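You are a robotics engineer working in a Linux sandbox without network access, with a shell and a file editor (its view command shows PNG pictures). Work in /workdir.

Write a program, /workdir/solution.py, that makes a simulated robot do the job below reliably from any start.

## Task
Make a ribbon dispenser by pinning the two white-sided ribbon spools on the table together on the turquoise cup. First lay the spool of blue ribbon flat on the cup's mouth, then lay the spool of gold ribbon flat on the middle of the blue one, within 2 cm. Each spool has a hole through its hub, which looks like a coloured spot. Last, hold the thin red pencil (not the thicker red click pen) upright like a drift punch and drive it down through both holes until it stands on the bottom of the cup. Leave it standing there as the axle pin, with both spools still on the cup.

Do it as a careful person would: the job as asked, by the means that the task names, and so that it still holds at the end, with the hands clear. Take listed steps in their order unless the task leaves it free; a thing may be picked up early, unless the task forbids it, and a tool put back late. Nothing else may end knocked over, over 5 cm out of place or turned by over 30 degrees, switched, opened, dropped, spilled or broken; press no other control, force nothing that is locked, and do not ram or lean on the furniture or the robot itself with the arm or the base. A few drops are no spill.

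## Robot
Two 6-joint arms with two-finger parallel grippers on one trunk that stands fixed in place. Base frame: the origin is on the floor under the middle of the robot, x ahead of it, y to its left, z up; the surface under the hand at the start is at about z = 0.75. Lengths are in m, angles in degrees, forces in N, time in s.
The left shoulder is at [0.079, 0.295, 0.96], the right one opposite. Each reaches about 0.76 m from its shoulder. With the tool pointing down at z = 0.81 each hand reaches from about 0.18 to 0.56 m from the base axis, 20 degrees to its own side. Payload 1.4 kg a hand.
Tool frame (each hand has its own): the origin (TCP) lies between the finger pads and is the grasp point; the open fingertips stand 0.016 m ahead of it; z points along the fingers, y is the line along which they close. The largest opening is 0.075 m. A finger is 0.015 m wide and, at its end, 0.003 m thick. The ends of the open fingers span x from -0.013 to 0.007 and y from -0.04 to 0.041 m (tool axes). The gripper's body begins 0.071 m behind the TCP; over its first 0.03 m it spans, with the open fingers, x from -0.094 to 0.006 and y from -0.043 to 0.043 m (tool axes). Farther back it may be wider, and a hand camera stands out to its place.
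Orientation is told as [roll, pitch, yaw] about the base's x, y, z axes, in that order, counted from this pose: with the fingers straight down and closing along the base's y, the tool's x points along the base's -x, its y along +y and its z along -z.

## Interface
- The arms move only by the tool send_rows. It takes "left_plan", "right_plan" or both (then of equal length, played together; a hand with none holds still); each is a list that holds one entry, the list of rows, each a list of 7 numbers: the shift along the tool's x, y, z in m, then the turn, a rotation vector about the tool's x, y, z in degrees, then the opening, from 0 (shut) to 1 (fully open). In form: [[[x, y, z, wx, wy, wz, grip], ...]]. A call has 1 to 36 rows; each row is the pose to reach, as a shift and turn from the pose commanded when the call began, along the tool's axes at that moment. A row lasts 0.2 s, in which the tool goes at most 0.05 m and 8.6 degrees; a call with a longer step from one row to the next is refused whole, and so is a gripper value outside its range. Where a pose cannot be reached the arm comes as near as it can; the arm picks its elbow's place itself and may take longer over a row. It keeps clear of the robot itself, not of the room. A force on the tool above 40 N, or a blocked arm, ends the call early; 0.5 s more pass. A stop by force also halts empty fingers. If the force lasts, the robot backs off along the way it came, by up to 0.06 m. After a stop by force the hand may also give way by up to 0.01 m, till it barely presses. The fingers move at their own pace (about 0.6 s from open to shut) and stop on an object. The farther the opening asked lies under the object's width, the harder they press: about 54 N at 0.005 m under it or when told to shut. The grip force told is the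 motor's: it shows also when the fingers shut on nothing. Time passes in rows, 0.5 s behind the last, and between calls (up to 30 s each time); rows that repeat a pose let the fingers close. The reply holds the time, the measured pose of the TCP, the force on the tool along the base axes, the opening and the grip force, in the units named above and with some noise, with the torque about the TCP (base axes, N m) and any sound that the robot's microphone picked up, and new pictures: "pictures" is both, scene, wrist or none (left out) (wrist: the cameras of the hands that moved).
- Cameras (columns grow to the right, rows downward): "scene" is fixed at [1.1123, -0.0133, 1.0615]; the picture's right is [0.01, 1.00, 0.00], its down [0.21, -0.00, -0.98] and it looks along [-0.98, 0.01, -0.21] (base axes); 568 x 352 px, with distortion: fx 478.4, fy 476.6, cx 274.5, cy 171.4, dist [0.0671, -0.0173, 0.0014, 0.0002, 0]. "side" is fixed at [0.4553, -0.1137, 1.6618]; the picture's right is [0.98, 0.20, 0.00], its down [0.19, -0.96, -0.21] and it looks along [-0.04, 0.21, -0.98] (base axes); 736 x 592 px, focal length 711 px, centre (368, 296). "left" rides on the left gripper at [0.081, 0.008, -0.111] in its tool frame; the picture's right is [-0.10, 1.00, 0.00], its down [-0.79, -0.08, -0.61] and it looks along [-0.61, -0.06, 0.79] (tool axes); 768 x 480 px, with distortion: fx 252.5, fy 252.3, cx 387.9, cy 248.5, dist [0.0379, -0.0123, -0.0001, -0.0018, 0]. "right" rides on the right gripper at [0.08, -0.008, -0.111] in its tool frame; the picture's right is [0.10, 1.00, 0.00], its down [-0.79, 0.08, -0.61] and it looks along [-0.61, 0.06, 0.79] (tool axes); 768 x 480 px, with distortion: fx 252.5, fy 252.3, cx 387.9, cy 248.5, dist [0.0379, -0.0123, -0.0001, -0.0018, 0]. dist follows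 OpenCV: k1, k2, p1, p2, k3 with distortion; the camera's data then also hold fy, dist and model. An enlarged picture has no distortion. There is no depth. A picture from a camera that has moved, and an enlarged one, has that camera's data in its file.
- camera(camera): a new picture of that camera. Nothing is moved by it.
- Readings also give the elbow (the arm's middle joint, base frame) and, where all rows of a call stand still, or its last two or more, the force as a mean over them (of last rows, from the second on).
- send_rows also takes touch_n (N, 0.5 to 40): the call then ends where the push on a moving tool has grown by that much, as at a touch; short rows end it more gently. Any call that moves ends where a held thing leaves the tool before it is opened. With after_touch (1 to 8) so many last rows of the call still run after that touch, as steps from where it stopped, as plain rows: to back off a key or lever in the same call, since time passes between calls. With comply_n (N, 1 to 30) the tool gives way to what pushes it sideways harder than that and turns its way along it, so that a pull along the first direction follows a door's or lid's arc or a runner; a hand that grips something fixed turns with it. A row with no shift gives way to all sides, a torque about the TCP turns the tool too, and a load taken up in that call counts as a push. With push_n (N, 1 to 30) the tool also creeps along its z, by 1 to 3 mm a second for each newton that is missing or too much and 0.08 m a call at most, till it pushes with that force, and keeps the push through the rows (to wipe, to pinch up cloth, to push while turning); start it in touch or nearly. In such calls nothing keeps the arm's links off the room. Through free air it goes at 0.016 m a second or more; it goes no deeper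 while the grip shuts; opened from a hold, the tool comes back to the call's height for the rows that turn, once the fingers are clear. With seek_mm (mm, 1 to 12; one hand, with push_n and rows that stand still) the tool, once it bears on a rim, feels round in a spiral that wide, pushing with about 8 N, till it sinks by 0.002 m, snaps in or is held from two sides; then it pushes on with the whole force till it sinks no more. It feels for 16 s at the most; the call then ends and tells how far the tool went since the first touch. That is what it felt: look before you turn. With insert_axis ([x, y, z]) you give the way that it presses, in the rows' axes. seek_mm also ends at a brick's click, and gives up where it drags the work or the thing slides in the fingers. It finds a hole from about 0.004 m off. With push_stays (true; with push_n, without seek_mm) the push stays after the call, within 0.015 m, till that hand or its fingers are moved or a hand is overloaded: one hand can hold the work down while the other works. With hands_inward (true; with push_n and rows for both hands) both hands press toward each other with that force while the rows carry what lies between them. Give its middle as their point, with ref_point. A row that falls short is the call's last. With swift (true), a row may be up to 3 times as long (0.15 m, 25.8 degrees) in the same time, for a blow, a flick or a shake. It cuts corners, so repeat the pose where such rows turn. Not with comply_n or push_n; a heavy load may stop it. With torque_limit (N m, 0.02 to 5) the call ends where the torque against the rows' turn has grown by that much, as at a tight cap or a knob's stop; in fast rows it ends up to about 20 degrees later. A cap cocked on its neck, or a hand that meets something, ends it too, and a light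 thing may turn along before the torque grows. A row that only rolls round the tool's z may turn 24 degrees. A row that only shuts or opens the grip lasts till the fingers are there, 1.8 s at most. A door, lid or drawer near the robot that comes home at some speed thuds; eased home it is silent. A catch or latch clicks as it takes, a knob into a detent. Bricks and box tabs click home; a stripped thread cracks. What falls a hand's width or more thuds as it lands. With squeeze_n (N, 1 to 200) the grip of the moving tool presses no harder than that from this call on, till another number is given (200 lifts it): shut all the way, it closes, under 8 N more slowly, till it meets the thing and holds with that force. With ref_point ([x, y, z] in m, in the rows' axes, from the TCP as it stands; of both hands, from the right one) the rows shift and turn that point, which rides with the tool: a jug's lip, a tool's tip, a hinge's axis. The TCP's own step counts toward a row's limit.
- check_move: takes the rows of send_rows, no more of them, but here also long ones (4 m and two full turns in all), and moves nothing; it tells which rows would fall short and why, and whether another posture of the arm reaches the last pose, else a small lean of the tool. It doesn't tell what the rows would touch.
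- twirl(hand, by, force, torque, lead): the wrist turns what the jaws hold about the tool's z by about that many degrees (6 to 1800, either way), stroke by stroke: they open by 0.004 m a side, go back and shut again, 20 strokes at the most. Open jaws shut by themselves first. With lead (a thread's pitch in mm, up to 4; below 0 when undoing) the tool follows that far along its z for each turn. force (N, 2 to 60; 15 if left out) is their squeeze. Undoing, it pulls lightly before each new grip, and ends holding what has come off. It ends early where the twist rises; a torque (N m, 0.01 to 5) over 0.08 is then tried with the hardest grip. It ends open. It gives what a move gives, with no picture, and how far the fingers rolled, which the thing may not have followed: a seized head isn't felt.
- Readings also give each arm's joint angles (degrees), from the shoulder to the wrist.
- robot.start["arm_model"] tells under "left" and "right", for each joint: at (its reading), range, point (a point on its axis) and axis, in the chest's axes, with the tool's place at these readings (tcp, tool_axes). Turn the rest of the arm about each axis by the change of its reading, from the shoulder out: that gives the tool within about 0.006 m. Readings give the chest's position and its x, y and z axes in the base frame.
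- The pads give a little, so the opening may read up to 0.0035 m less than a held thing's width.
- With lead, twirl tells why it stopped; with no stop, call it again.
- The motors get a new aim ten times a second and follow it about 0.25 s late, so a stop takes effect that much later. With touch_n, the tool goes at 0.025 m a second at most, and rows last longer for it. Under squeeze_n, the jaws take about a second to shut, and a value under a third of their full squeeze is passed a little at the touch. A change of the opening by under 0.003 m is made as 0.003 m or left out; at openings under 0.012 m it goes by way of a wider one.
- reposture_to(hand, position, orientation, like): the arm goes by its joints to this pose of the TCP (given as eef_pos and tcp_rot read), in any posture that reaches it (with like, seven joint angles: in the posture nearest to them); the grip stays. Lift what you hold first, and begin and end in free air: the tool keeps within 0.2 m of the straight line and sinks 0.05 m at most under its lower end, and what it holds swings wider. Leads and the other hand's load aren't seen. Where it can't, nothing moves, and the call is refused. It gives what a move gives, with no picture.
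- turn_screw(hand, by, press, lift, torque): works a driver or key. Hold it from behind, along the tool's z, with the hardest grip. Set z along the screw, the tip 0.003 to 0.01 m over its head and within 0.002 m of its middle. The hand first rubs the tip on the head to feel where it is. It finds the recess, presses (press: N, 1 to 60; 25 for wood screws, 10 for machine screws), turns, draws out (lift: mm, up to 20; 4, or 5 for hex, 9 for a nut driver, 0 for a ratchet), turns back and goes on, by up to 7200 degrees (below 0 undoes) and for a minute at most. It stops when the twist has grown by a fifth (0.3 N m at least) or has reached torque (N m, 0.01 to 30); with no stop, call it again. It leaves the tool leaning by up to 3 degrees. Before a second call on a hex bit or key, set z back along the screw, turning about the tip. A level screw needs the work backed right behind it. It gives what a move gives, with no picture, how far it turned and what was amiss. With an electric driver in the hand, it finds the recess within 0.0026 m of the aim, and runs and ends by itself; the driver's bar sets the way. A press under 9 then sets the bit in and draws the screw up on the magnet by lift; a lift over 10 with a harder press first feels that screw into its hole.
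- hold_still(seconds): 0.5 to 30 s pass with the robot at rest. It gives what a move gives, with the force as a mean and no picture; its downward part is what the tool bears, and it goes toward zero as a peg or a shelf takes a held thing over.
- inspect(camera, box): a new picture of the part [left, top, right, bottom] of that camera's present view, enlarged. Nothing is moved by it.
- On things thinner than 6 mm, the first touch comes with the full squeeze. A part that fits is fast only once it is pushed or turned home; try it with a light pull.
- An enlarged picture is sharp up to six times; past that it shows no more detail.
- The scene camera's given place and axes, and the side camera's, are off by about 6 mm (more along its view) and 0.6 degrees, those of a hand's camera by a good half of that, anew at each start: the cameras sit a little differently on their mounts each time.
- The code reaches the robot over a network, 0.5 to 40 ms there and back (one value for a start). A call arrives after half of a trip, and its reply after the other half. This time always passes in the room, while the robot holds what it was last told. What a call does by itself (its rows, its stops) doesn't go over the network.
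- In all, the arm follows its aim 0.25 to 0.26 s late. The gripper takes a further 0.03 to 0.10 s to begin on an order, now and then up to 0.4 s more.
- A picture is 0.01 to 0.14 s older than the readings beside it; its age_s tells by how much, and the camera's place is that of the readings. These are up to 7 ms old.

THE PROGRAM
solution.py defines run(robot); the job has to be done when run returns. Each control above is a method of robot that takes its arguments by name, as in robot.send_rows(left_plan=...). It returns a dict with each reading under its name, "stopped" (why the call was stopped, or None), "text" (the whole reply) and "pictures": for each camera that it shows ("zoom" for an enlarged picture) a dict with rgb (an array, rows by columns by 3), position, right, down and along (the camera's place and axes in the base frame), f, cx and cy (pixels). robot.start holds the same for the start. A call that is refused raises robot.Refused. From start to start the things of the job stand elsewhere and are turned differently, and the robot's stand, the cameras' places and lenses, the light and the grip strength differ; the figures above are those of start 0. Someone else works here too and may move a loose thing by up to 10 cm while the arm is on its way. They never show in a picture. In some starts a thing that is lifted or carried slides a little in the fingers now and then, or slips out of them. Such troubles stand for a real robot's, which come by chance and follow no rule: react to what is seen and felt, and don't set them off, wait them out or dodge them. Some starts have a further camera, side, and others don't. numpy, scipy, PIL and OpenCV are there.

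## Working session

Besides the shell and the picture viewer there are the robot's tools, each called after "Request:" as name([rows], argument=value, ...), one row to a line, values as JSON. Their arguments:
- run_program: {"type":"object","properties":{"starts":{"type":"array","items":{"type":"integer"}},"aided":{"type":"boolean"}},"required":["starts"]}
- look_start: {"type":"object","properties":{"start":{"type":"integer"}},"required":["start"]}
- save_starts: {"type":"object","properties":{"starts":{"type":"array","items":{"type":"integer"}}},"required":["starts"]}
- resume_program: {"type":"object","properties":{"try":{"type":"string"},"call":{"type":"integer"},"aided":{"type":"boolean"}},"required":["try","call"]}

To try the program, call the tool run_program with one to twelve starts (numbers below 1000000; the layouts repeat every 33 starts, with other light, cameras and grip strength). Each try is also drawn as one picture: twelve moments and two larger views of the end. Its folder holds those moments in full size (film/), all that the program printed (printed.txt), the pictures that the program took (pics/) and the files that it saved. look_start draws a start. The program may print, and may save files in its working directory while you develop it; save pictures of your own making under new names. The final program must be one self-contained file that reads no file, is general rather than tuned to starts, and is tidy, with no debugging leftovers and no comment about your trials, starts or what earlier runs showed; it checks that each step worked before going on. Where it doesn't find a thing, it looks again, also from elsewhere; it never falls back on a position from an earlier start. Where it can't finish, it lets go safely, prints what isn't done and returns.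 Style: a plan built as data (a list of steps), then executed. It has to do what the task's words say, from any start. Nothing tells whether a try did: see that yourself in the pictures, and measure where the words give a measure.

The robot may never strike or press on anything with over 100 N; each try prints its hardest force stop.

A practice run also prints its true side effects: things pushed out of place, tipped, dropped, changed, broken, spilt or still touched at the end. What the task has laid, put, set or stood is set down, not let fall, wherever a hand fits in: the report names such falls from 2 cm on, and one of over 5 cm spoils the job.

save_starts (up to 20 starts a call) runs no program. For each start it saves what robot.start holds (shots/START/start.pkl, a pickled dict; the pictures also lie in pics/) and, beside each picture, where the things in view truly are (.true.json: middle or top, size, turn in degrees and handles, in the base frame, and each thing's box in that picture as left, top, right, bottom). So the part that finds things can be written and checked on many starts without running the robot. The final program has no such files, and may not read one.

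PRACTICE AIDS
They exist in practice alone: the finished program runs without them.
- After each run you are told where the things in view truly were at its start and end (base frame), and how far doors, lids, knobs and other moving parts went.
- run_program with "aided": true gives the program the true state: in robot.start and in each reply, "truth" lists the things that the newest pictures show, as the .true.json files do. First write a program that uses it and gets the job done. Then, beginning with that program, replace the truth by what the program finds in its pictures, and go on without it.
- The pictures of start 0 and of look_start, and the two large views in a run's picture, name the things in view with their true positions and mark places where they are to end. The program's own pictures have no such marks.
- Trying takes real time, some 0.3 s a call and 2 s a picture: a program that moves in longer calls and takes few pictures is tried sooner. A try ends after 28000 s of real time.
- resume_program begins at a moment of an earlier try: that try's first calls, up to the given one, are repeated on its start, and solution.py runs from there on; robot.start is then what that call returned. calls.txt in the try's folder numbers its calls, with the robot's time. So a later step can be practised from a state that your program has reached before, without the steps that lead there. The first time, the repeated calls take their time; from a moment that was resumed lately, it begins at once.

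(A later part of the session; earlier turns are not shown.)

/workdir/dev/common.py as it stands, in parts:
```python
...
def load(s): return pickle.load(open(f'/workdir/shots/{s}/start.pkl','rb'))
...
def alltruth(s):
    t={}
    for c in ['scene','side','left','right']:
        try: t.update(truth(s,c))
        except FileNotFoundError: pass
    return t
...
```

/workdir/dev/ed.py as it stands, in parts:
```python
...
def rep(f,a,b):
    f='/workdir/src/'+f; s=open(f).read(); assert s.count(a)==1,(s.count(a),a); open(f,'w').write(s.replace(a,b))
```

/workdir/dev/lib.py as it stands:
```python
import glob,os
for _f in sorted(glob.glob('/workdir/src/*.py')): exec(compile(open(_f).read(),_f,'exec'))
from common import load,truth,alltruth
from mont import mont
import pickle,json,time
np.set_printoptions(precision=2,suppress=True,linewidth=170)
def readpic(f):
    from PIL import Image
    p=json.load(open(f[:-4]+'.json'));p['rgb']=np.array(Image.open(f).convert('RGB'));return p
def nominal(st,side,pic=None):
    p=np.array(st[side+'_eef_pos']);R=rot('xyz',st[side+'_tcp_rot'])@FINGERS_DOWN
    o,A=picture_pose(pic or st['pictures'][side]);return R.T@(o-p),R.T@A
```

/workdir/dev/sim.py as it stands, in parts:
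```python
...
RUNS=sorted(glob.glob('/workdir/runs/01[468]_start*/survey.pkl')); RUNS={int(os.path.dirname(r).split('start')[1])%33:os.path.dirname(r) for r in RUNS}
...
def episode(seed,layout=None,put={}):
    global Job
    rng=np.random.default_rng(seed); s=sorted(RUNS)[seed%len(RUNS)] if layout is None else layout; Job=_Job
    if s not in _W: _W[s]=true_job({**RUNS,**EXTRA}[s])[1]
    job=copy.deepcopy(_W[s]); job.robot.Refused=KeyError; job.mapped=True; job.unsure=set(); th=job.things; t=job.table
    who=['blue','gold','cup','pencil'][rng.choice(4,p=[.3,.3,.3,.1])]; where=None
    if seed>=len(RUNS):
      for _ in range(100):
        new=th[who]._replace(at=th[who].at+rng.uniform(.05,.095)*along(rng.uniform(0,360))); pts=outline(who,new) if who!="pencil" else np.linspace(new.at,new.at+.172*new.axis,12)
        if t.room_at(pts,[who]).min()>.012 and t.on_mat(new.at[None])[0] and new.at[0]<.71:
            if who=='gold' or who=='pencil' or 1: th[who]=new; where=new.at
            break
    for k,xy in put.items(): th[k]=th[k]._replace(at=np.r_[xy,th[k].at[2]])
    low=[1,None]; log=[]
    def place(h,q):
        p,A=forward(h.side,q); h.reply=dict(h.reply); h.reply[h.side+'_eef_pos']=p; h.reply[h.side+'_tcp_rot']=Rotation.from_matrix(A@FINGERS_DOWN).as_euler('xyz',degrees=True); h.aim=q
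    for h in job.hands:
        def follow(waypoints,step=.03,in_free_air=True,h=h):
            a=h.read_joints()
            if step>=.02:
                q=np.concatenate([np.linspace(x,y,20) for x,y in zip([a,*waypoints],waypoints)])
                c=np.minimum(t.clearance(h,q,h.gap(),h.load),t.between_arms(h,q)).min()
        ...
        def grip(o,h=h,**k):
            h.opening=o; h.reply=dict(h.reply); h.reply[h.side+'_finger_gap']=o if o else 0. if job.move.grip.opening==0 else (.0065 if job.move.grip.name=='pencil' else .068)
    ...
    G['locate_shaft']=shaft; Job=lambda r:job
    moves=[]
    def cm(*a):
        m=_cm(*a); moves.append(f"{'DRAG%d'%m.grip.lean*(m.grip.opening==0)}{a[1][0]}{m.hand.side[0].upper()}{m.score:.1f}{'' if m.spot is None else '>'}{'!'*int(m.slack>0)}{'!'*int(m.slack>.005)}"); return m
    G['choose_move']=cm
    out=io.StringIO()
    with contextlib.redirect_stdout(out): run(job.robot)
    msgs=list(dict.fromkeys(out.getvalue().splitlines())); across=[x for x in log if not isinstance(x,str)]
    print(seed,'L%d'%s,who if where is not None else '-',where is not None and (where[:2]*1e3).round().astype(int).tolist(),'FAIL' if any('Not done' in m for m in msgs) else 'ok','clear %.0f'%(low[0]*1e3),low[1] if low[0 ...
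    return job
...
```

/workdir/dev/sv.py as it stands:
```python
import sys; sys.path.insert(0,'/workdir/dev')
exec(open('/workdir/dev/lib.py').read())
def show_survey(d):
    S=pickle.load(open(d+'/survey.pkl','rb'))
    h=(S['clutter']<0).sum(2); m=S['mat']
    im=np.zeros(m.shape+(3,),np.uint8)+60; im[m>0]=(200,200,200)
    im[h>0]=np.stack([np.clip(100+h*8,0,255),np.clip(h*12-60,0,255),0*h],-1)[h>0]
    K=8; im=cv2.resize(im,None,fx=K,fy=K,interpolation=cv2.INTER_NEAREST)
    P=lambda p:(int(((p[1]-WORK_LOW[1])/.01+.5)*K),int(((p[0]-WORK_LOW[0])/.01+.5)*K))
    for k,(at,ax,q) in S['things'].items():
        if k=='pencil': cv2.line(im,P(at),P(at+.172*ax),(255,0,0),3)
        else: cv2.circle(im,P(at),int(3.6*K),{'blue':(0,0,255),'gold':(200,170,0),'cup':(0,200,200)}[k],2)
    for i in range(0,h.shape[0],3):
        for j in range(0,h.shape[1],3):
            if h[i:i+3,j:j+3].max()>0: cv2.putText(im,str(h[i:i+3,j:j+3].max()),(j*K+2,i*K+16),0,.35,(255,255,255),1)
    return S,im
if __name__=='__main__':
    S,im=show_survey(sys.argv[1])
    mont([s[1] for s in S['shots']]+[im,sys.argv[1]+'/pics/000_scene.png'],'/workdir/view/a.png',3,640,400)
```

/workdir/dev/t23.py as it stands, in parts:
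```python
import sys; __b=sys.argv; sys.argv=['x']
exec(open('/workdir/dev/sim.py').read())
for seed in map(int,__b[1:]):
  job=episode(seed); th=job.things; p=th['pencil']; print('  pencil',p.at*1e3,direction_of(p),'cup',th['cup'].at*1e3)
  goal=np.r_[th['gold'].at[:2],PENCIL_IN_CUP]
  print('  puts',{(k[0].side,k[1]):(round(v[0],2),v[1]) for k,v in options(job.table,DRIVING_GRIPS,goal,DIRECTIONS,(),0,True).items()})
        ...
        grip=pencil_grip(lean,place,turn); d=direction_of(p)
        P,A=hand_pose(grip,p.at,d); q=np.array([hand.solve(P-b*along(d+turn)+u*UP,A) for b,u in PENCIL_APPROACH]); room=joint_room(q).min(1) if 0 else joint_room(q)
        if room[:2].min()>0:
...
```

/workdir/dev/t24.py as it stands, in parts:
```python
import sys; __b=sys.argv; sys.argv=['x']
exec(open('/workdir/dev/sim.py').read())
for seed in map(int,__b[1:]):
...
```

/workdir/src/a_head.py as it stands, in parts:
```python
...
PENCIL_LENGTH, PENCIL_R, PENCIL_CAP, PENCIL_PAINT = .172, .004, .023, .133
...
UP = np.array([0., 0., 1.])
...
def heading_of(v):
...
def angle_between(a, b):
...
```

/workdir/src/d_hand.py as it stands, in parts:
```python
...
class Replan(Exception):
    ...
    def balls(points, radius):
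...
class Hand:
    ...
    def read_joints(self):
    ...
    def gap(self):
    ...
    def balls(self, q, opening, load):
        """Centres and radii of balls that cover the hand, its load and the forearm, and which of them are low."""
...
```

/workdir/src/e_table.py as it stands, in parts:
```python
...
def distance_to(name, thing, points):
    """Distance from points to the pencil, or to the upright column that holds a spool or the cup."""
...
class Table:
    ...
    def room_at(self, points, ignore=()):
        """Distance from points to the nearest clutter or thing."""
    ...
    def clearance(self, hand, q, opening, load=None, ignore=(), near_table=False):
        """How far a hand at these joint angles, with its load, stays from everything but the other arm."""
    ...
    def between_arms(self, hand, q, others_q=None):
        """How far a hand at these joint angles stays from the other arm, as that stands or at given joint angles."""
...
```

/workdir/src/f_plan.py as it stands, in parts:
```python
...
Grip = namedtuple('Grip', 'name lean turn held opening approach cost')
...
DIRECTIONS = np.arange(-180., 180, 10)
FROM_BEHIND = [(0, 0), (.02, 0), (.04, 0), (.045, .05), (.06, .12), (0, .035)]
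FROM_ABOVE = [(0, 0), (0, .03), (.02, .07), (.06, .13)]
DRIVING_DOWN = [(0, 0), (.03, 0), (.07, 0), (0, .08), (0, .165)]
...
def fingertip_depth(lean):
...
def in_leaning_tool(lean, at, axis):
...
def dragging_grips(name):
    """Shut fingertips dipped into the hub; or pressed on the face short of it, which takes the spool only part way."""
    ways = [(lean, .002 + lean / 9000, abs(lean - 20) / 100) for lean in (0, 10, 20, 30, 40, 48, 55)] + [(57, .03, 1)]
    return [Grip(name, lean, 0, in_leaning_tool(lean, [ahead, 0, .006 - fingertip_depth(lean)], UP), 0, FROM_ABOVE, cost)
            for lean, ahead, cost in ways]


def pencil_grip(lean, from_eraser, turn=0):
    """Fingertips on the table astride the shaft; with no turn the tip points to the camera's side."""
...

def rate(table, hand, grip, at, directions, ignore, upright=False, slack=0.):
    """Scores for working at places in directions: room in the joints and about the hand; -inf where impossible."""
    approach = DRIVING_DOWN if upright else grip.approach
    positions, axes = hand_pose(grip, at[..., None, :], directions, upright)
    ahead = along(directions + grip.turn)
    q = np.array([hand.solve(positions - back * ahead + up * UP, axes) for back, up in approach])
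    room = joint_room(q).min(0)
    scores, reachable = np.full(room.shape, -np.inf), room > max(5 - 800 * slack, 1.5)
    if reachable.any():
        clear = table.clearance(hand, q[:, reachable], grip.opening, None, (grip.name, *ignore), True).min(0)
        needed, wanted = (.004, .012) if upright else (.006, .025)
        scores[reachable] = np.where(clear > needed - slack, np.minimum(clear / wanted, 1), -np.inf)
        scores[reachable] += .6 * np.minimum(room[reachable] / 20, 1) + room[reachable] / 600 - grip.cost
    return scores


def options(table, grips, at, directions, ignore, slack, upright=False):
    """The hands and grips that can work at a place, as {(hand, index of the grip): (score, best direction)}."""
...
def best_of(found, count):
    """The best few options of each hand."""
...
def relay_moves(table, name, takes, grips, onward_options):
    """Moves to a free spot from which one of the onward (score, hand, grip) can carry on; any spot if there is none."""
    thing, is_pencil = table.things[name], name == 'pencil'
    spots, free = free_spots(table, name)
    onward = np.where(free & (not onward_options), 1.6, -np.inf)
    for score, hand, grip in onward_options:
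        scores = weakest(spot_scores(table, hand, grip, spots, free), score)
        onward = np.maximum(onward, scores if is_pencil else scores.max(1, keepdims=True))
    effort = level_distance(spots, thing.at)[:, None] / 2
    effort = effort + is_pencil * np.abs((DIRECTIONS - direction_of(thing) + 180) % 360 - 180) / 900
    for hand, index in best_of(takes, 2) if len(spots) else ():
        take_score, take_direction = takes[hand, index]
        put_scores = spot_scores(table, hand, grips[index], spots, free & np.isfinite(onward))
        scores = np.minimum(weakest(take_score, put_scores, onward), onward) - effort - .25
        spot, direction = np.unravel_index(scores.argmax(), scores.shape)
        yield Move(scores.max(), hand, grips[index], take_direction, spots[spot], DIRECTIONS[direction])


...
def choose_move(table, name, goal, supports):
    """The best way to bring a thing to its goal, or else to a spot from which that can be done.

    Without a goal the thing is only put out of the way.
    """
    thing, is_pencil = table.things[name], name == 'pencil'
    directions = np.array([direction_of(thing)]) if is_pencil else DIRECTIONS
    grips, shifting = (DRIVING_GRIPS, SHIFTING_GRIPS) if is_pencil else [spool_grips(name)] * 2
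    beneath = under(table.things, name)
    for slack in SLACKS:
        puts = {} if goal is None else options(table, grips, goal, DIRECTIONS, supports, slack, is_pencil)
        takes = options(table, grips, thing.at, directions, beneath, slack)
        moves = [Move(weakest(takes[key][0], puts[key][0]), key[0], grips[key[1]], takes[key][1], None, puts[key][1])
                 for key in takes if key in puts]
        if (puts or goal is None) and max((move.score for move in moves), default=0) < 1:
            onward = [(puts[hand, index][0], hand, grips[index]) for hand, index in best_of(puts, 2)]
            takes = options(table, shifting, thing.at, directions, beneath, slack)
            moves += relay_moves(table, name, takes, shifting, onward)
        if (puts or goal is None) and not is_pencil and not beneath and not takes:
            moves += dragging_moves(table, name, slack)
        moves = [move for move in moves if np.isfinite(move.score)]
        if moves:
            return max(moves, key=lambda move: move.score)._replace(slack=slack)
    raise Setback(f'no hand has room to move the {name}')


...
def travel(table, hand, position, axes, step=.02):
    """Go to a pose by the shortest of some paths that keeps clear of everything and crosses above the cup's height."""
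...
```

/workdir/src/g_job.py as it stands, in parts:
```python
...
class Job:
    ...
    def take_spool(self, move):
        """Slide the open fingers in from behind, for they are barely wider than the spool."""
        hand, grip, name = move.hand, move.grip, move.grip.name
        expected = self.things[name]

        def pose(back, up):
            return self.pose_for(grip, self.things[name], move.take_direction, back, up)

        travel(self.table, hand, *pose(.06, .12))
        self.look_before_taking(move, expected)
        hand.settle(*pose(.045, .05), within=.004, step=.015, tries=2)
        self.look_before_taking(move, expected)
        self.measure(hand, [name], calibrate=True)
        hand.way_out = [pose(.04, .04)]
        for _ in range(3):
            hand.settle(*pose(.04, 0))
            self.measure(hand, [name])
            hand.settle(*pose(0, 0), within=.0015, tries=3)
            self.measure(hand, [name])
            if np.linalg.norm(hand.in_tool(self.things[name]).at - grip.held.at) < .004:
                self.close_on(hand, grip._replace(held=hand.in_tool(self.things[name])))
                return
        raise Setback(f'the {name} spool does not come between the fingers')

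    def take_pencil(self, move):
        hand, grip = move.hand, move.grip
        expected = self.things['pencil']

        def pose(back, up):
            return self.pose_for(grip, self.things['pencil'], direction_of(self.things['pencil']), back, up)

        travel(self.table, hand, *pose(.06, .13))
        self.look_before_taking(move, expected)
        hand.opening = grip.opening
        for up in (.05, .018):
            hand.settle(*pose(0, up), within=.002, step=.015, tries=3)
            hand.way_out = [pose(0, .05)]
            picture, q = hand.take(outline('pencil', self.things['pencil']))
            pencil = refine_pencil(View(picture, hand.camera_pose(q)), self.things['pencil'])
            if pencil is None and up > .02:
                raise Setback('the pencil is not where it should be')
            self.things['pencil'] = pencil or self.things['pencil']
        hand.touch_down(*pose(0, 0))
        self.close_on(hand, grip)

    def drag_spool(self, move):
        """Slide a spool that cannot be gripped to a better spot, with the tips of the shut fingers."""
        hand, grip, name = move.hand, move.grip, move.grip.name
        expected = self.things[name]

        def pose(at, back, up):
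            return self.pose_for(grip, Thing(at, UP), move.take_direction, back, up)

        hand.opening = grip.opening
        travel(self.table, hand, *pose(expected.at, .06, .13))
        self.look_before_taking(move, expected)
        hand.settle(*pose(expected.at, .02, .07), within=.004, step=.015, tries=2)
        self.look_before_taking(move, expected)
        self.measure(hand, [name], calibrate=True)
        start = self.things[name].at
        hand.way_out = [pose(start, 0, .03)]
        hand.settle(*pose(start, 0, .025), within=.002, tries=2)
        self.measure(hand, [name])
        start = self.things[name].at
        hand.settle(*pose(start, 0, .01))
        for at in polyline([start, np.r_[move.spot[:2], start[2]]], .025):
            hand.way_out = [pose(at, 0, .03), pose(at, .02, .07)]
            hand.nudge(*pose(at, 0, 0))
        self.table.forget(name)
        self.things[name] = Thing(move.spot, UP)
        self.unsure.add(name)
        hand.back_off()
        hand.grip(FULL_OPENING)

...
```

```bash
cd /workdir && sed -i 's/PENCIL_APPROACH/FROM_ABOVE/' dev/t23.py && OMP_NUM_THREADS=1 python3 -W ignore dev/t23.py 28 133 148 2>&1 | cut -c1-200
```

```text
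28 L18 cup [470, -130] FAIL clear 30  across 0.00 bR1.7 gL1.5 ['no hand has room to move the pencil']
  pencil [551. -34. 760.] 90.00000000000001 cup [ 469.85 -130.38  841.  ]
  puts {('right', 0): (np.float64(1.27), np.float64(-10.0)), ('right', 1): (np.float64(1.05), np.float64(70.0)), ('left', 0): (np.float64(1.29), np.float64(-80.0)), ('left', 1): (np.float64(1.5), np.f
    right 0 0 140:13,-90/-4@1,-29
    right 0 15 60:6,-90/3@0,-27 86:17,-90/-3@0,-28 115:22,-0/-4@0,-29 140:23,1/-3@0,-30
    right 0 30 30:22,7/2@2,-71 60:28,8/-2@0,-28 86:30,7/-4@0,-29 115:30,6/-3@0,-31 140:29,4/-1@0,-31
    right 0 45 30:37,19/-0@0,-27 60:39,16/-4@0,-29 86:39,12/-3@0,-31 115:35,8/1@0,-31 140:32,3/15@0,-31
    right 180 -30 30:12,5/-4@0,-23 60:16,8/-1@0,-39 86:19,11/2@2,-39 115:23,15/9@2,-40 140:26,18/23@2,-41
    right 180 -15 30:9,-90/-4@0,-22 60:13,-90/-3@0,-23 86:16,-6/0@0,-40 115:19,5/7@2,-41 140:22,7/16@2,-41
    right 180 0 30:3,-90/-4@1,-21 60:9,-90/-3@0,-22 86:12,-90/-2@0,-23 115:15,-90/2@0,-40 140:18,-90/10@2,-41
    right 180 15 115:7,-90/-2@1,-24 140:11,-90/6@1,-24
    left 180 45 30:1,1/32@0,-20
133 L18 pencil [578, -88] FAIL clear 27  across 0.00 bR1.7 gL1.7 ['no hand has room to move the pencil']
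  pencil [577.8  -88.47 760.  ] 90.00000000000001 cup [461. -41. 841.]
  puts {('right', 0): (np.float64(1.28), np.float64(0.0)), ('right', 1): (np.float64(1.16), np.float64(80.0)), ('left', 0): (np.float64(1.29), np.float64(-10.0)), ('left', 1): (np.float64(1.26), np.fl
    right 0 15 115:8,-90/83@0,-31 140:13,-90/101@0,-11
    right 0 30 30:8,-90/46@0,-31 60:14,-90/64@0,-31 86:17,-90/83@0,-31 115:18,-90/102@0,-11 140:16,-90/101@1,-11
    right 0 45 30:23,-90/64@0,-31 60:23,-90/86@0,-31 86:22,-90/102@2,-11 115:19,-90/101@2,-11 140:15,-90/98@2,-24
    right 180 -30 30:19,-90/71@2,-46 60:23,-90/86@2,-46 86:21,-2/79@3,-46 115:19,-1/84@1,-31 140:15,-5/79@0,-31
    right 180 -15 30:13,-90/60@0,-11 60:17,-90/70@0,-11 86:18,-90/83@0,-11 115:17,-90/89@1,-31 140:16,-90/81@0,-31
    right 180 0 86:8,-90/64@0,-11 115:12,-90/78@0,-11 140:13,-90/86@0,-31
    right 180 15 140:4,-90/77@0,-11
148 L18 cup [456, -116] FAIL clear 31  across 0.00 bR1.7 gL1.6 ['no hand has room to move the pencil']
  pencil [551. -34. 760.] 90.00000000000001 cup [ 455.67 -115.56  841.  ]
  puts {('right', 0): (np.float64(1.27), np.float64(-10.0)), ('left', 0): (np.float64(1.29), np.float64(-80.0)), ('left', 1): (np.float64(1.5), np.float64(-90.0))}
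    right 0 0 140:13,-90/10@1,-30
    right 0 15 60:6,-90/13@1,-27 86:17,-90/10@0,-28 115:22,-0/10@0,-30 140:23,1/10@0,-31
    right 0 30 30:22,7/14@0,-27 60:28,8/10@0,-28 86:30,7/11@0,-30 115:30,6/11@0,-31 140:29,4/18@0,-31
    right 0 45 30:37,19/11@0,-28 60:39,16/10@0,-30 86:39,12/11@0,-31 115:35,8/20@0,-31 140:32,3/36@0,-31
    right 180 -30 30:12,5/12@0,-23 60:16,8/14@2,-38 86:19,11/16@2,-40 115:23,15/27@2,-40 140:26,18/41@3,-45
    right 180 -15 30:9,-90/11@0,-23 60:13,-90/13@0,-24 86:16,-6/16@1,-40 115:19,5/22@2,-40 140:22,7/35@2,-40
    right 180 0 30:3,-90/11@1,-22 60:9,-90/10@0,-23 86:12,-90/14@0,-24 115:15,-90/18@2,-40 140:18,-90/26@2,-40
    right 180 15 115:7,-90/15@1,-24 140:11,-90/19@2,-40
    left 180 45 30:1,1/31@0,-20
```

View /workdir/shots/18/pics/000_side.png

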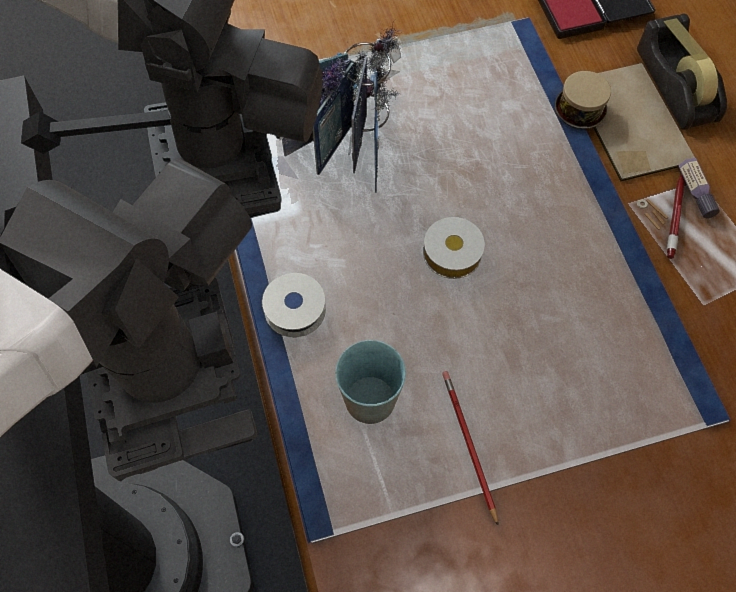

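```bash
cd /workdir && cat > dev/t25.py <<'E'
import sys; sys.argv=['x']
exec(open('/workdir/dev/t21.py').read())
for s in range(20):
    T=alltruth(s); P={n:np.array(T[n]['centre'][:2]) for n in ('brush water cup','blue ribbon spool','gold ribbon spool','pencil','winter mini album') if n in T}
    v=list(P.values())
    print(s,*[(p*1e3).round().astype(int).tolist() for p in v],'yaw %.0f'%T['pencil']['yaw'],'cb %.0f cg %.0f bg %.0f'%tuple(1e3*np.linalg.norm(v[a]-v[b]) for a,b in((0,1),(0,2),(1,2))))
E
python3 -W ignore dev/t25.py
```

```text
0 [488, 23] [416, 178] [555, 146] [501, -120] [466, 333] yaw -90 cb 171 cg 140 bg 143
1 [520, -40] [317, 105] [558, 143] [451, -120] [416, 333] yaw -90 cb 249 cg 187 bg 244
2 [450, 0] [354, 16] [543, 125] [451, -120] [416, 333] yaw -90 cb 97 cg 156 bg 218
3 [450, -50] [411, 61] [655, -27] [451, -170] [416, 283] yaw -90 cb 118 cg 206 bg 259
4 [467, 28] [395, 171] [610, 128] [501, -120] [466, 333] yaw -90 cb 160 cg 174 bg 219
5 [450, 0] [430, 151] [566, 31] [451, -120] [416, 333] yaw -90 cb 152 cg 120 bg 181
6 [413, -54] [345, 90] [554, 124] [501, -120] [466, 333] yaw -90 cb 159 cg 227 bg 212
7 [479, -22] [381, 24] [591, 118] [501, -170] [466, 283] yaw -90 cb 108 cg 179 bg 230
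8 [415, -38] [369, 59] [607, 28] [501, -120] [466, 333] yaw -90 cb 107 cg 203 bg 240
9 [402, 38] [381, 140] [569, 192] [501, -70] [466, 383] yaw -90 cb 104 cg 227 bg 195
10 [537, 7] [340, 94] [577, 164] [451, -70] [416, 383] yaw -90 cb 215 cg 162 bg 247
11 [630, -110] [430, 32] [660, 17] [551, -170] [516, 283] yaw -90 cb 245 cg 130 bg 230
12 [560, -28] [421, 168] [589, 161] [451, -70] [416, 383] yaw -90 cb 240 cg 191 bg 168
13 [585, -99] [467, 118] [616, 103] [501, -120] [466, 333] yaw -90 cb 247 cg 204 bg 150
14 [550, 0] [397, 153] [620, 175] [551, -120] [516, 333] yaw -90 cb 216 cg 188 bg 224
15 [500, 0] [452, 149] [625, 26] [501, -120] [466, 333] yaw -90 cb 157 cg 128 bg 212
16 [509, -21] [479, 100] [604, 47] [451, -120] [416, 333] yaw -90 cb 125 cg 117 bg 136
17 [450, 0] [370, 110] [545, 161] [451, -120] [416, 333] yaw -90 cb 136 cg 187 bg 182
18 [461, -41] [407, 90] [609, 112] [551, -120] [516, 333] yaw -90 cb 142 cg 213 bg 203
19 [565, -78] [505, 47] [649, 122] [501, -170] [466, 283] yaw -90 cb 139 cg 217 bg 162
```

```bash
cd /workdir && cat dev/ed.py && python3 - <<'E'
exec(open('dev/ed.py').read())
rep('src/f_plan.py',"FROM_BEHIND = [(0, 0), (.02, 0), (.04, 0), (.045, .05), (.06, .12), (0, .035)]","FROM_BEHIND = [(0, 0), (0, .035), (.02, 0), (.04, 0), (.045, .05), (.06, .12)]")
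rep('src/f_plan.py','''def rate(table, hand,''','''def approach_of(grip, slack):
    """The poses about a grip; where there is little room, the farthest one is left out."""
    return grip.approach[:-1] if slack else grip.approach


def rate(table, hand,''')
rep('src/f_plan.py',"approach = DRIVING_DOWN if upright else grip.approach","approach = DRIVING_DOWN if upright else approach_of(grip, slack)")
rep('src/f_plan.py',"for hand, index in best_of(takes, 2) if len(spots) else ():","for hand, index in best_of(takes, 4) if len(spots) else ():")
rep('src/f_plan.py','''            takes = options(table, shifting, thing.at, directions, beneath, slack)
''','''            onward += [(-1, hand, pencil_grip(0, PENCIL_LENGTH / 2)) for hand in table.hands if is_pencil]
            takes = options(table, shifting, thing.at, directions, beneath, slack)
''')
rep('src/f_plan.py','''    return [Grip(name, lean, 0, in_leaning_tool(lean, [ahead, 0, .006 - fingertip_depth(lean)], UP), 0, FROM_ABOVE, cost)
            for lean, ahead, cost in ways]''','''    return [Grip(name, lean, 0, in_leaning_tool(lean, [ahead, 0, .006 - fingertip_depth(lean)], UP), 0, FROM_ABOVE,
                 cost) for lean, ahead, cost in ways]''')
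rep('src/g_job.py',"travel(self.table, hand, *pose(.06, .12))","travel(self.table, hand, *pose(*approach_of(grip, move.slack)[-1]))")
rep('src/g_job.py',"travel(self.table, hand, *pose(.06, .13))","travel(self.table, hand, *pose(*approach_of(grip, move.slack)[-1]))")
rep('src/g_job.py',"travel(self.table, hand, *pose(expected.at, .06, .13))","travel(self.table, hand, *pose(expected.at, *approach_of(grip, move.slack)[-1]))")
rep('dev/sim.py',"    who=['blue'","""    if seed>=1000:
        REL=[{k:np.array(alltruth(i)[n]['centre'][:2])-alltruth(i)['pencil']['centre'][:2] for k,n in (('cup','brush water cup'),('blue','blue ribbon spool'),('gold','gold ribbon spool'))} for i in range(20)]
        pc=(th['pencil'].at+.086*th['pencil'].axis)[:2]
        for _ in range(1000):
            xy={k:pc+REL[rng.integers(20)][k]+rng.normal(0,.012,2) for k in REL[0]}
            for k in xy: th[k]=th[k]._replace(at=np.r_[xy[k],th[k].at[2]])
            if min(np.linalg.norm(xy[a]-xy[b])-m for a,b,m in (('cup','blue',.097),('cup','gold',.11),('blue','gold',.11)))>0 and all(t.room_at(th[k].at[None]*[1,1,0]+.765*UP,[k])[0]>.05 for k in xy) and xy['gold'][0]<.68 and xy['cup'][0]<.65: break
    who=['blue'""")
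rep('dev/sim.py',"if seed>=len(RUNS):","if 1000>seed>=len(RUNS) or seed>=1000 and rng.random()<.4:")
rep('dev/sim.py',"    low=[1,None]","    at0=[(th[k].at[:2]*1e3).round().astype(int).tolist() for k in ('cup','blue','gold')]\n    low=[1,None]")
rep('dev/sim.py',"who if where is not None else '-',where is not None and (where[:2]*1e3).round().astype(int).tolist(),","who if where is not None else '-',str(at0).replace(' ',''),")
E
export OMP_NUM_THREADS=1; sed -n 1,12p dev/t17.py; time python3 -W ignore dev/sim.py = 28 133 148 96 107 141 1000 1001
```

```text
def sub(f,a,b,new):
    f='/workdir/src/'+f; s=open(f).read(); i=s.index(a); j=s.index(b,i) if b else len(s); open(f,'w').write(s[:i]+new+s[j:])
def rep(f,a,b):
    f='/workdir/src/'+f; s=open(f).read(); assert s.count(a)==1,(s.count(a),a); open(f,'w').write(s.replace(a,b))
# clutter map of saved surveys against the true album; usage: t17.py 'glob' [plan]
__name__='x';exec(open('/workdir/dev/sv.py').read());exec(open('/workdir/dev/data.py').read())
class R: pass
def rebuilt(d):
    s=int(d.split('start')[1]); S=pickle.load(open(d+'/survey.pkl','rb'))
    r=R(); r.start=load(s%33); job=Job(r); H={h.side:h for h in job.hands}
    for k,(o,m) in S['hands'].items(): H[k].offset,H[k].mount=o,m
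    job.things.update({k:Thing(*v) for k,v in S['things'].items()})
    views=[]
    for side,rgb,q in S['shots']:
        v=View(dict(S['lens'][side],rgb=rgb),H[side].camera_pose(q)); v.rgb=np.float32(rgb); p,A=H[side].pose(q)
        for part in [*finger_outline(.072),np.array([(x, y, -.066) for x in (-.4, .006) for y in (-.07, .07)])]: v.hide(p+part@A.T)
28 L18 cup [470, -130] FAIL clear 30  across 0.00 bR1.7 gL1.5 ['no hand has room to move the pencil']
133 L18 pencil [578, -88] FAIL clear 27  across 0.00 bR1.7 gL1.7 ['no hand has room to move the pencil']
148 L18 cup [456, -116] FAIL clear 31  across 0.00 bR1.7 gL1.6 ['no hand has room to move the pencil']
96 L11 cup [697, -66] FAIL clear 32  across 0.00 bR0.4! ['no hand has room to move the gold']
107 L7 cup [526, 60] FAIL clear 26  across 0.00 bL1.7 ['no hand has room to move the gold']
141 L11 cup [622, -195] ok clear 2 ('right', None, 32) across 0.54 bR1.7 gL1.0> gR1.6 pR0.1> pR1.4 pR1.3 ['the pile cannot be watched']
1000 L15 gold [613, 83] ok clear 18  across 1.00 bR1.2 gL1.2 pR1.1> pR1.4 
1001 L16 cup [528, 26] ok clear 23  across 0.68 bL1.2 DRAG48gL0.4> gL1.4 pR1.2> pR1.5 Traceback (most recent call last):
  File "<stdin>", line 2, in <module>
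  File "<string>", line 4, in rep
FileNotFoundError: [Errno 2] No such file or directory: '/workdir/src/src/f_plan.py'

real	1m29.003s
user	1m27.809s
sys	0m0.911s
```

```bash
cd /workdir && python3 - <<'E'
exec(open('dev/ed.py').read())
rep('f_plan.py',"FROM_BEHIND = [(0, 0), (.02, 0), (.04, 0), (.045, .05), (.06, .12), (0, .035)]","FROM_BEHIND = [(0, 0), (0, .035), (.02, 0), (.04, 0), (.045, .05), (.06, .12)]")
rep('f_plan.py','''def rate(table, hand,''','''def approach_of(grip, slack):
    """The poses about a grip; where there is little room, the farthest one is left out."""
    return grip.approach[:-1] if slack else grip.approach


def rate(table, hand,''')
rep('f_plan.py',"approach = DRIVING_DOWN if upright else grip.approach","approach = DRIVING_DOWN if upright else approach_of(grip, slack)")
rep('f_plan.py',"for hand, index in best_of(takes, 2) if len(spots) else ():","for hand, index in best_of(takes, 4) if len(spots) else ():")
rep('f_plan.py','''            takes = options(table, shifting, thing.at, directions, beneath, slack)
''','''            onward += [(-1, hand, pencil_grip(0, PENCIL_LENGTH / 2)) for hand in table.hands if is_pencil]
            takes = options(table, shifting, thing.at, directions, beneath, slack)
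''')
rep('f_plan.py','''    return [Grip(name, lean, 0, in_leaning_tool(lean, [ahead, 0, .006 - fingertip_depth(lean)], UP), 0, FROM_ABOVE, cost)
            for lean, ahead, cost in ways]''','''    return [Grip(name, lean, 0, in_leaning_tool(lean, [ahead, 0, .006 - fingertip_depth(lean)], UP), 0, FROM_ABOVE,
                 cost) for lean, ahead, cost in ways]''')
rep('g_job.py',"travel(self.table, hand, *pose(.06, .12))","travel(self.table, hand, *pose(*approach_of(grip, move.slack)[-1]))")
rep('g_job.py',"travel(self.table, hand, *pose(.06, .13))","travel(self.table, hand, *pose(*approach_of(grip, move.slack)[-1]))")
rep('g_job.py',"travel(self.table, hand, *pose(expected.at, .06, .13))","travel(self.table, hand, *pose(expected.at, *approach_of(grip, move.slack)[-1]))")
rep('../dev/sim.py',"    who=['blue'","""    if seed>=1000:
        REL=[{k:np.array(alltruth(i)[n]['centre'][:2])-alltruth(i)['pencil']['centre'][:2] for k,n in (('cup','brush water cup'),('blue','blue ribbon spool'),('gold','gold ribbon spool'))} for i in range(20)]
        pc=(th['pencil'].at+.086*th['pencil'].axis)[:2]
        for _ in range(1000):
            xy={k:pc+REL[rng.integers(20)][k]+rng.normal(0,.012,2) for k in REL[0]}
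            for k in xy: th[k]=th[k]._replace(at=np.r_[xy[k],th[k].at[2]])
            if min(np.linalg.norm(xy[a]-xy[b])-m for a,b,m in (('cup','blue',.097),('cup','gold',.11),('blue','gold',.11)))>0 and all(t.room_at(th[k].at[None]*[1,1,0]+.765*UP,[k])[0]>.05 for k in xy) and xy['gold'][0]<.68 and xy['cup'][0]<.65: break
    who=['blue'""")
rep('../dev/sim.py',"if seed>=len(RUNS):","if 1000>seed>=len(RUNS) or seed>=1000 and rng.random()<.4:")
rep('../dev/sim.py',"    low=[1,None]","    at0=[(th[k].at[:2]*1e3).round().astype(int).tolist() for k in ('cup','blue','gold')]\n    low=[1,None]")
rep('../dev/sim.py',"who if where is not None else '-',where is not None and (where[:2]*1e3).round().astype(int).tolist(),","who if where is not None else '-',str(at0).replace(' ',''),")
E
export OMP_NUM_THREADS=1; grep -n "src" dev/sv.py | head -3; (python3 -W ignore dev/sim.py = 28 133 148 1000 > /tmp/a.txt &  python3 -W ignore dev/sim.py = 96 107 141 1001 > /tmp/b.txt; wait); cat /tmp/a.txt /tmp/b.txt
```

```text
28 L18 cup [[470,-130],[407,90],[609,112]] ok clear 7  across 0.96 bR1.7 gL1.5 pR-0.9> pL1.1> pL1.5 
133 L18 pencil [[461,-41],[407,90],[609,112]] ok clear 27  across 0.85 bR1.7 gL1.7 pR0.5>! pL1.1 
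148 L18 cup [[456,-116],[407,90],[609,112]] ok clear 18  across 0.95 bR1.7 gL1.6 pR0.3> pL1.3 
1000 L15 - [[411,-40],[380,73],[614,76]] ok clear 22  across 0.89 bL1.7 gL1.7 pR0.8> pL1.2 
96 L11 cup [[697,-66],[430,32],[660,17]] FAIL clear 33  across 0.00 bR0.4! ['no hand has room to move the gold']
107 L7 cup [[526,60],[381,24],[591,118]] FAIL clear 26  across 0.00 bL1.7 gL-0.3!! gL-0.6!! gL-0.9!! gL-1.2>!! ['no clear way for the left hand']
141 L11 cup [[622,-195],[430,32],[660,17]] ok clear 2 ('right', None, 32) across 0.54 bR1.7 gL1.0> gR1.6 pR0.1> pR1.4 pR1.3 ['the pile cannot be watched']
1001 L16 blue [[359,-54],[491,94],[558,20]] ok clear 21  across 0.89 bL1.7 gL1.7 pR0.8> pL1.2 
```

```bash
cd /workdir; export OMP_NUM_THREADS=1 && (python3 -W ignore dev/sim.py 1002 1062 > /tmp/mc_a.txt 2>&1 & python3 -W ignore dev/sim.py 1062 1122 > /tmp/mc_b.txt 2>&1; wait); cat /tmp/mc_a.txt /tmp/mc_b.txt | wc -l; cat /tmp/mc_a.txt /tmp/mc_b.txt | grep -E "FAIL|DRAG|\['|!|clear -|Error" | cut -c1-230
```

```text
120
1011 L11 - [[543,-28],[402,-28],[601,71]] ok clear 17  across 0.87 bR1.7 DRAG30gL1.0> gR1.7 pR0.7> pR1.4 
1013 L13 blue [[400,-13],[441,103],[654,193]] ok clear -10 ('right', None, 32) across 0.87 bL1.5 gL1.5 pR0.6> pR1.0 
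1022 L7 pencil [[488,-29],[332,106],[565,54]] ok clear 12  across 0.90 bR1.7 DRAG30gL0.9> gL1.3 pR1.1 
1026 L11 gold [[627,-82],[421,26],[660,178]] ok clear 11  across 0.54 bR1.5 DRAG55gL0.1> gR1.4 pR0.7> pR1.4 
1033 L18 gold [[554,25],[539,157],[641,54]] ok clear -2 ('left', None, 24) across 0.82 DRAG48bR0.8> bL1.7 gL-0.1!! pR0.7> pR1.4 
1036 L6 - [[476,37],[476,155],[594,182]] ok clear 27  across 0.85 DRAG48bR0.7> bL1.7 DRAG30gL1.2> gL1.5 pR1.0> pR1.4 
1038 L8 gold [[396,-34],[346,86],[559,218]] ok clear 0 ('left', None, 11) across 0.92 bL1.7 DRAG10gL0.4> gL1.6 pR0.8> pL1.2 
1063 L18 cup [[684,-14],[445,113],[660,85]] FAIL clear 86  across 0.00 ['no hand has room to move the blue']
1077 L17 - [[418,34],[486,112],[552,-3]] ok clear 15  across 1.00 DRAG20bL1.2> bL1.6 gR1.7 pR1.0> pR1.3 
1101 L11 - [[503,-34],[466,79],[609,113]] ok clear 17  across 0.83 bL1.7 DRAG30gL0.7> gL1.2 pR0.6> pR1.0> pR1.3 
1107 L17 - [[341,-47],[410,92],[487,182]] ok clear 20  across 0.93 bL1.5 DRAG48gR0.5> gL1.6 pR1.0 
1112 L7 blue [[474,-7],[464,91],[601,-18]] ok clear 22  across 0.92 DRAG20bL1.2> bR1.7 gR1.2 pR1.0> pR1.3 
1113 L8 - [[577,-113],[344,79],[617,109]] ok clear -1 ('right', None, 32) across 0.93 bR1.7 gL1.4> gR1.7 pR0.7> pR1.2 
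1116 L11 - [[506,-19],[399,17],[617,121]] ok clear 16  across 0.90 bR1.7 DRAG30gL0.4> gL1.2 pR0.6> pR1.2 
```

```bash
cd /workdir && cat > dev/t26.py <<'E'
import sys; __b=sys.argv; sys.argv=['x']
exec(open('/workdir/dev/sim.py').read())
_tv=travel
def travel(table,hand,position,axes,step=.02):
    f=hand.follow
    def g(w,step):
        a=hand.read_joints(); q=np.concatenate([np.linspace(x,y,20) for x,y in zip([a,*w],w)])
        c=table.clearance(hand,q,hand.gap(),hand.load); b=table.between_arms(hand,q)
        if min(c.min(),b.min())<.003:
            i=c.argmin(); C,r,low=hand.balls(q[i],hand.gap(),hand.load)
            print('  ',hand.side,'from',(hand.pose(a)[0]*1e3).round(),[(hand.pose(x)[0]*1e3).round() for x in w],'c0 %.0f cmin %.0f@%d/%d arms %.0f %.0f'%(c[0]*1e3,c.min()*1e3,i,len(c),b[0]*1e3,b.min()*1e3),{n:(round(1e3*(distance_to(n,t,C)-r).min()),int((distance_to(n,t,C)-r).argmin())-len(r)) for n,t in table.things.items()},'lean',angle_between(hand.pose(a)[1][:,2],-UP).round(),'head',heading_of(hand.pose(a)[1][:,2]).round())
        f(w,step)
    hand.follow=g
    try: _tv(table,hand,position,axes,step)
    finally: hand.follow=f
for seed in map(int,__b[1:]): episode(seed)
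E
export OMP_NUM_THREADS=1; (python3 -W ignore dev/t26.py 1013 21 1038 > /tmp/a.txt &  python3 -W ignore dev/t26.py 140 1113 1033 > /tmp/b.txt; wait); cat /tmp/a.txt /tmp/b.txt | cut -c1-330
```

```text
1013 L13 blue [[400,-13],[441,103],[654,193]] ok clear -10 ('right', None, 32) across 0.87 bL1.5 gL1.5 pR0.6> pR1.0 ["   right from [ 392. -111.  813.] [array([ 392., -111.,  880.]), array([ 423., -122.,  903.])] c0 -9 cmin -10@3/40 arms 369 364 {'cup': (9, -74), 'blue': (0, -72), 'gold': (-10, -71), 'pencil': (54, -56)} lean 15
21 L11 cup [[611,-185],[430,32],[660,17]] ok clear -18 ('right', None, 32) across 0.40 bR1.7 gL1.0> gR1.6 pR0.2>! pR1.4 ["   right from [ 562. -193.  935.] [array([ 551., -206.,  880.]), array([ 551., -206.,  843.])] c0 36 cmin -18@29/40 arms 468 465 {'cup': (5, -87), 'pencil': (90, -56), 'blue': (-16, -77), 'gold': (-18, -77)} 
1038 L8 gold [[396,-34],[346,86],[559,218]] ok clear 0 ('left', None, 11) across 0.92 bL1.7 DRAG10gL0.4> gL1.6 pR0.8> pL1.2 ["   left from [358.  -2. 911.] [array([500., 197., 921.])] c0 36 cmin 0@18/20 arms 236 236 {'pencil': (223, -46), 'gold': (127, -87), 'cup': (182, -46), 'blue': (175, -46)} lean 32.0 head -40.0"]
140 L10 cup [[516,-68],[340,94],[577,164]] ok clear -5 ('right', None, 23) across 0.99 bR1.7 gL1.5 pR0.6 ["   right from [ 330. -360. 1020.] [array([451., -66., 902.])] c0 141 cmin -5@19/20 arms 510 287 {'pencil': (125, -87), 'cup': (43, -56), 'blue': (19, -56), 'gold': (-5, -56)} lean 20.0 head 0.0"]
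1113 L8 - [[577,-113],[344,79],[617,109]] ok clear -1 ('right', None, 32) across 0.93 bR1.7 gL1.4> gR1.7 pR0.7> pR1.2 ["   right from [ 531. -130.  935.] [array([ 501., -116.,  903.])] c0 36 cmin -1@19/20 arms 398 356 {'pencil': (127, -87), 'cup': (44, -87), 'blue': (20, -87), 'gold': (-1, -77)} lean 32.0 head 20.0"]
1033 L18 gold [[554,25],[539,157],[641,54]] ok clear -2 ('left', None, 24) across 0.82 DRAG48bR0.8> bL1.7 gL-0.1!! pR0.7> pR1.4 ["   left from [511.  49. 911.] [array([624., 101., 910.]), array([624., 101., 824.])] c0 36 cmin -2@39/40 arms 326 326 {'cup': (26, -55), 'pencil': (123, -46), 'gold': (34, -77), 'blue': (26, -55)} lea
```

```bash
cd /workdir && cat > dev/t27.py <<'E'
import pickle,glob,numpy as np,sys
for f in sorted(glob.glob(sys.argv[1]+'/log.pkl')):
    L=pickle.load(open(f,'rb')); out=[]; prev=None
    for e in L:
        ld=e['load']
        if ld and prev and prev[0]==ld[0]:
            d=(np.array(ld[1][0])-prev[1][0])*1e3; a=np.degrees(np.arccos(np.clip(np.dot(ld[1][1],prev[1][1]),-1,1)))
            if np.linalg.norm(d)>3 or a>2.5: out.append(f"{ld[0]}#{e['call']} {d.round().astype(int).tolist()} {a:.0f}deg")
        prev=ld
    print(f.split('/')[-2],*out)
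E
python3 dev/t27.py 'runs/0[12]*'; grep -h "TRUE pencil" runs/019*/trace.txt | grep shaft | awk '{print}' | cut -c1-150 | head -0; for d in runs/01[689]* runs/020*; do echo -n "$(basename $d) "; grep shaft $d/trace.txt | head -1 | cut -c13-140; done
```

```text
013_start1
014_start0 blue#40 [-2, 0, 3] 3deg
014_start2
014_start3 blue#36 [-2, -1, 2] 1deg blue#39 [2, 1, -3] 1deg blue#41 [-3, -1, 3] 1deg
014_start4 gold#143 [-1, 1, 5] 3deg
014_start5 blue#38 [-2, -1, 2] 1deg gold#70 [-1, -3, 2] 0deg
014_start6
016_start11
016_start2 gold#66 [-1, 0, 3] 1deg gold#68 [1, 1, -3] 1deg
016_start6 gold#75 [-2, -1, 3] 1deg
016_start7 blue#41 [5, 0, -2] 1deg
016_start8 blue#37 [4, -1, 1] 5deg gold#68 [2, -3, 3] 4deg
016_start9
018_start10
018_start12
018_start13
018_start14 gold#73 [-2, -1, 2] 0deg
018_start15
018_start16
018_start17
018_start18
018_start19
019_start13
019_start33 gold#72 [2, 1, -2] 1deg
019_start34 gold#83 [-1, -1, 4] 3deg
019_start35 gold#69 [3, 2, 2] 2deg
019_start36 blue#38 [3, 1, 1] 3deg
019_start37
019_start38
019_start39 blue#48 [-1, 0, 3] 2deg gold#83 [-1, 2, 2] 1deg
019_start40 gold#71 [2, 0, -2] 1deg
019_start41
019_start42 gold#72 [-3, -2, 3] 1deg
019_start44
020_start15
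020_start38
021_start38
021_start41 blue#67 [0, -3, 0] 0deg
016_start11 shaft [-2.3  3.5 40.1] [ -3.5   3.8 137.4] dir [np.float64(-30.0), np.float64(-50.0)] TRUE pencil [627,-109,1002] y-34 t90 TRUE 
016_start2 shaft [-3.3 13.1 39.2] [ -1.7  12.  137.1] dir [np.float64(-50.0), np.float64(10.0)] TRUE pencil [448,13,1001] y113 t91 TRUE gol
016_start6 shaft [-6.   0.4 40.1] [ -7.6  -0.7 136.4] dir [np.float64(-10.0), np.float64(80.0)] TRUE pencil [405,-53,1002] y118 t90 TRUE go
016_start7 shaft [43.1  1.1 44.6] [ 12.8   5.1 140. ] dir [np.float64(-70.0), np.float64(-100.0)] TRUE pencil [494,-16,1003] y-6 t106 TRUE 
016_start8 shaft [-8.3 -3.9 45.9] [ -6.3  -1.3 137.4] dir [np.float64(-20.0), np.float64(-100.0)] TRUE pencil [405,-41,1007] y-122 t89 TRUE
016_start9 shaft [-3.4  0.9 38.8] [ -1.6   2.8 137.7] dir [np.float64(-60.0), np.float64(20.0)] TRUE pencil [401,38,1001] y-123 t89 TRUE go
018_start10 shaft [ 0.5 -3.  40.1] [  0.3  -0.9 137.1] dir [np.float64(-80.0), np.float64(-90.0)] TRUE pencil [535,5,1003] y-66 t90 TRUE gol
018_start12 shaft [-1.1  6.3 40.1] [ -1.8   6.4 137.3] dir [np.float64(-70.0), np.float64(0.0)] TRUE pencil [557,-22,1003] y10 t90 TRUE gold
018_start13 018_start14 shaft [ 1.3 -3.7 41.8] [  0.4  -1.9 138.2] dir [np.float64(-70.0), np.float64(0.0)] TRUE pencil [548,-2,1004] y-53 t89 TRUE gold
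018_start15 018_start16 shaft [-7.5  2.9 41.9] [ -7.8   2.7 136.2] dir [np.float64(70.0), np.float64(90.0)] TRUE pencil [501,-17,1004] y-138 t90 TRUE go
018_start17 shaft [ 2.4 10.1 38.4] [  1.8   4.2 138.7] dir [np.float64(-60.0), np.float64(0.0)] TRUE pencil [454,13,1001] y71 t94 TRUE gold 
018_start18 shaft [-2.2  1.9 41.8] [ -2.8   1.4 137.7] dir [np.float64(-10.0), np.float64(80.0)] TRUE pencil [456,-38,1004] y12 t90 TRUE gol
018_start19 shaft [ 0.3  5.6 37.4] [ -0.4   7.4 136.5] dir [np.float64(-70.0), np.float64(-40.0)] TRUE pencil [567,-74,1000] y-83 t90 TRUE g
019_start13 shaft [-2.5  1.7 46.5] [ -2.5   2.9 143.7] TRUE pencil [583,-97,1008] y-94 t90 TRUE gold [585,-99,877] y-133 t0
019_start33 shaft [-4.8  6.2 43. ] [ -4.7   4.4 135.6] TRUE pencil [485,28,1006] y56 t90 TRUE gold [489,21,877] y-56 t0
019_start34 shaft [-2.1  1.  39.3] [ -1.    0.4 136. ] TRUE pencil [515,-39,1001] y109 t90 TRUE gold [516,-40,877] y-107 t0
019_start35 shaft [-0.1 19.1 40.3] [ -2.6  12.4 139.6] TRUE pencil [449,15,1001] y79 t94 TRUE gold [449,2,877] y161 t0
019_start36 shaft [-6.1 10.1 34.9] [ -5.5  10.2 135. ] TRUE pencil [441,-37,1000] y177 t90 TRUE gold [447,-47,877] y-113 t0
019_start37 shaft [-6.4  5.2 41.2] [ -7.2   6.2 136.1] TRUE pencil [458,31,1004] y-13 t90 TRUE gold [465,26,877] y39 t0
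019_start38 019_start39 shaft [-4.1  3.1 38.9] [ -2.8   1.1 138.1] TRUE pencil [409,-55,1001] y106 t89 TRUE gold [412,-57,877] y-41 t0
019_start40 shaft [ 3.   1.9 42.4] [ -1.4   4.4 136.7] TRUE pencil [477,-18,1005] y-30 t92 TRUE gold [478,-22,877] y40 t0
019_start41 shaft [-3.3 -3.7 42.7] [ -3.1  -1.7 138.1] TRUE pencil [410,-43,1005] y-124 t89 TRUE gold [413,-41,877] y71 t0
019_start42 shaft [-4.7 -1.7 41.7] [ -4.    0.1 138. ] TRUE pencil [396,38,1004] y-92 t89 TRUE gold [401,38,877] y136 t0
019_start44 shaft [ 0.1  0.9 40.5] [ -1.1   4.  138.6] TRUE pencil [627,-110,1003] y-77 t89 TRUE gold [627,-112,877] y-127 t0
020_start15 shaft [ 6.   1.6 47.5] [  5.7   2.6 136.8] TRUE pencil [504,2,1009] y-37 t90 TRUE gold [498,0,877] y-160 t0
020_start38 shaft [-5.   1.3 37.4] [ -4.5   0.4 137. ] TRUE pencil [446,1,1000] y-66 t89 TRUE gold [451,-1,877] y120 t0
```

```bash
cd /workdir && cat dev/t20.py dev/logs.py; grep -h "HELD" runs/019*/trace.txt runs/02*/trace.txt | grep -o "HELD.*tool" | grep -o "q0\.[0-9]*" | sort | uniq -c | tr '\n' ' '
```

```text
import sys; __argv=sys.argv; sys.argv=sys.argv[:1]
exec(open('/workdir/dev/t17.py').read()); exec(open('/workdir/dev/logs.py').read())
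d=__argv[1]; s,S,job=rebuilt(d); H={h.side:h for h in job.hands}; ims=[]
for e in entries(d):
    if e['call'] not in map(int,__argv[2:]): continue
    v=View(readpic(e['file']),e['cam']); p,A=e['pose']
    for part in [*finger_outline(e['gap']-.003),np.array([(x, y, -.066) for x in (-.4, .006) for y in (-.07, .07)])]: v.hide(p+part@A.T)
    job.things.clear(); job.things.update({k:Thing(*t) for k,t in e['things'].items()})
    sighted={**find_cup(v),**find_spools(v)}
    print(e['call'],os.path.basename(e['file']),[(n,m.round()) for n,m,o in hub_spots(v)])
    for k,t in sighted.items(): print('  sighted',k,t.at*1e3,'tilt %.1f q %.2f shown %.2f'%(angle_between(t.axis,UP),t.quality,job.table.shown(v,k,t)))
    items=[]
    for k in ('gold','blue','cup'):
        if k in job.things:
            f=fit_body(v,BODIES[k],job.things[k],.006,.008,1.5); print('  prior',k,job.things[k].at*1e3,'->',f.at*1e3,'q %.2f shown %.2f'%(f.quality,job.table.shown(v,k,job.things[k])))
            items.append((k,job.things[k],(255,0,0)))
    ims.append(overlay(v,items+[(k,t,(0,255,0)) for k,t in sighted.items()]))
mont(ims,'view/a.png',2,768,480)
import sys; sys.path.insert(0,'/workdir/dev')
exec(open('/workdir/dev/lib.py').read())
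def entries(d):
    """log entries of a dev run, each with its picture file and calibrated view"""
    L=pickle.load(open(d+'/log.pkl','rb')); files=[f for f in sorted(glob.glob(d+'/pics/*.png')) if not os.path.basename(f).startswith('000')]
    J=[json.load(open(f[:-4]+'.json')) for f in files]; k=0
    for e in L:
        while np.linalg.norm(np.subtract(J[k]['position'],e['position']))>2e-4 or ('zoom' in files[k])!=e['zoom']: k+=1
        e['file']=files[k];k+=1
        e['pose']=forward(e['side'],e['q']+e['offset']); p,A=e['pose']; e['cam']=(p+A@e['mount'][0],A@e['mount'][1])
        yield e
def true_top(e,k):
    t=e['truth'][k]; c=np.array(t['centre'])
    return c+{'cup':.0425*UP,'pencil':-.086*along(t['yaw'])}.get(k,.012*UP)
def overlay(view,items,rgb=None):
    im=np.uint8(np.clip(view.rgb if rgb is None else rgb,0,255)).copy()
    for name,t,col in items:
        for p in view.pixels(body_edges(BODIES[name],t.at,t.axis,view.origin)[0]): cv2.circle(im,(int(p[0]*8+.5),int(p[1]*8+.5)),8,col,-1,cv2.LINE_AA,3)
    return im
      2 q0.56       1 q0.57       1 q0.58       1 q0.59       1 q0.60       2 q0.62       7 q0.63       4 q0.64       2 q0.65       6 q0.66      10 q0.67      11 q0.68      14 q0.69      14 q0.70       9 q0.71       8 q0.72       2 q0.73       2 q0.74       1 q0.75 
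```

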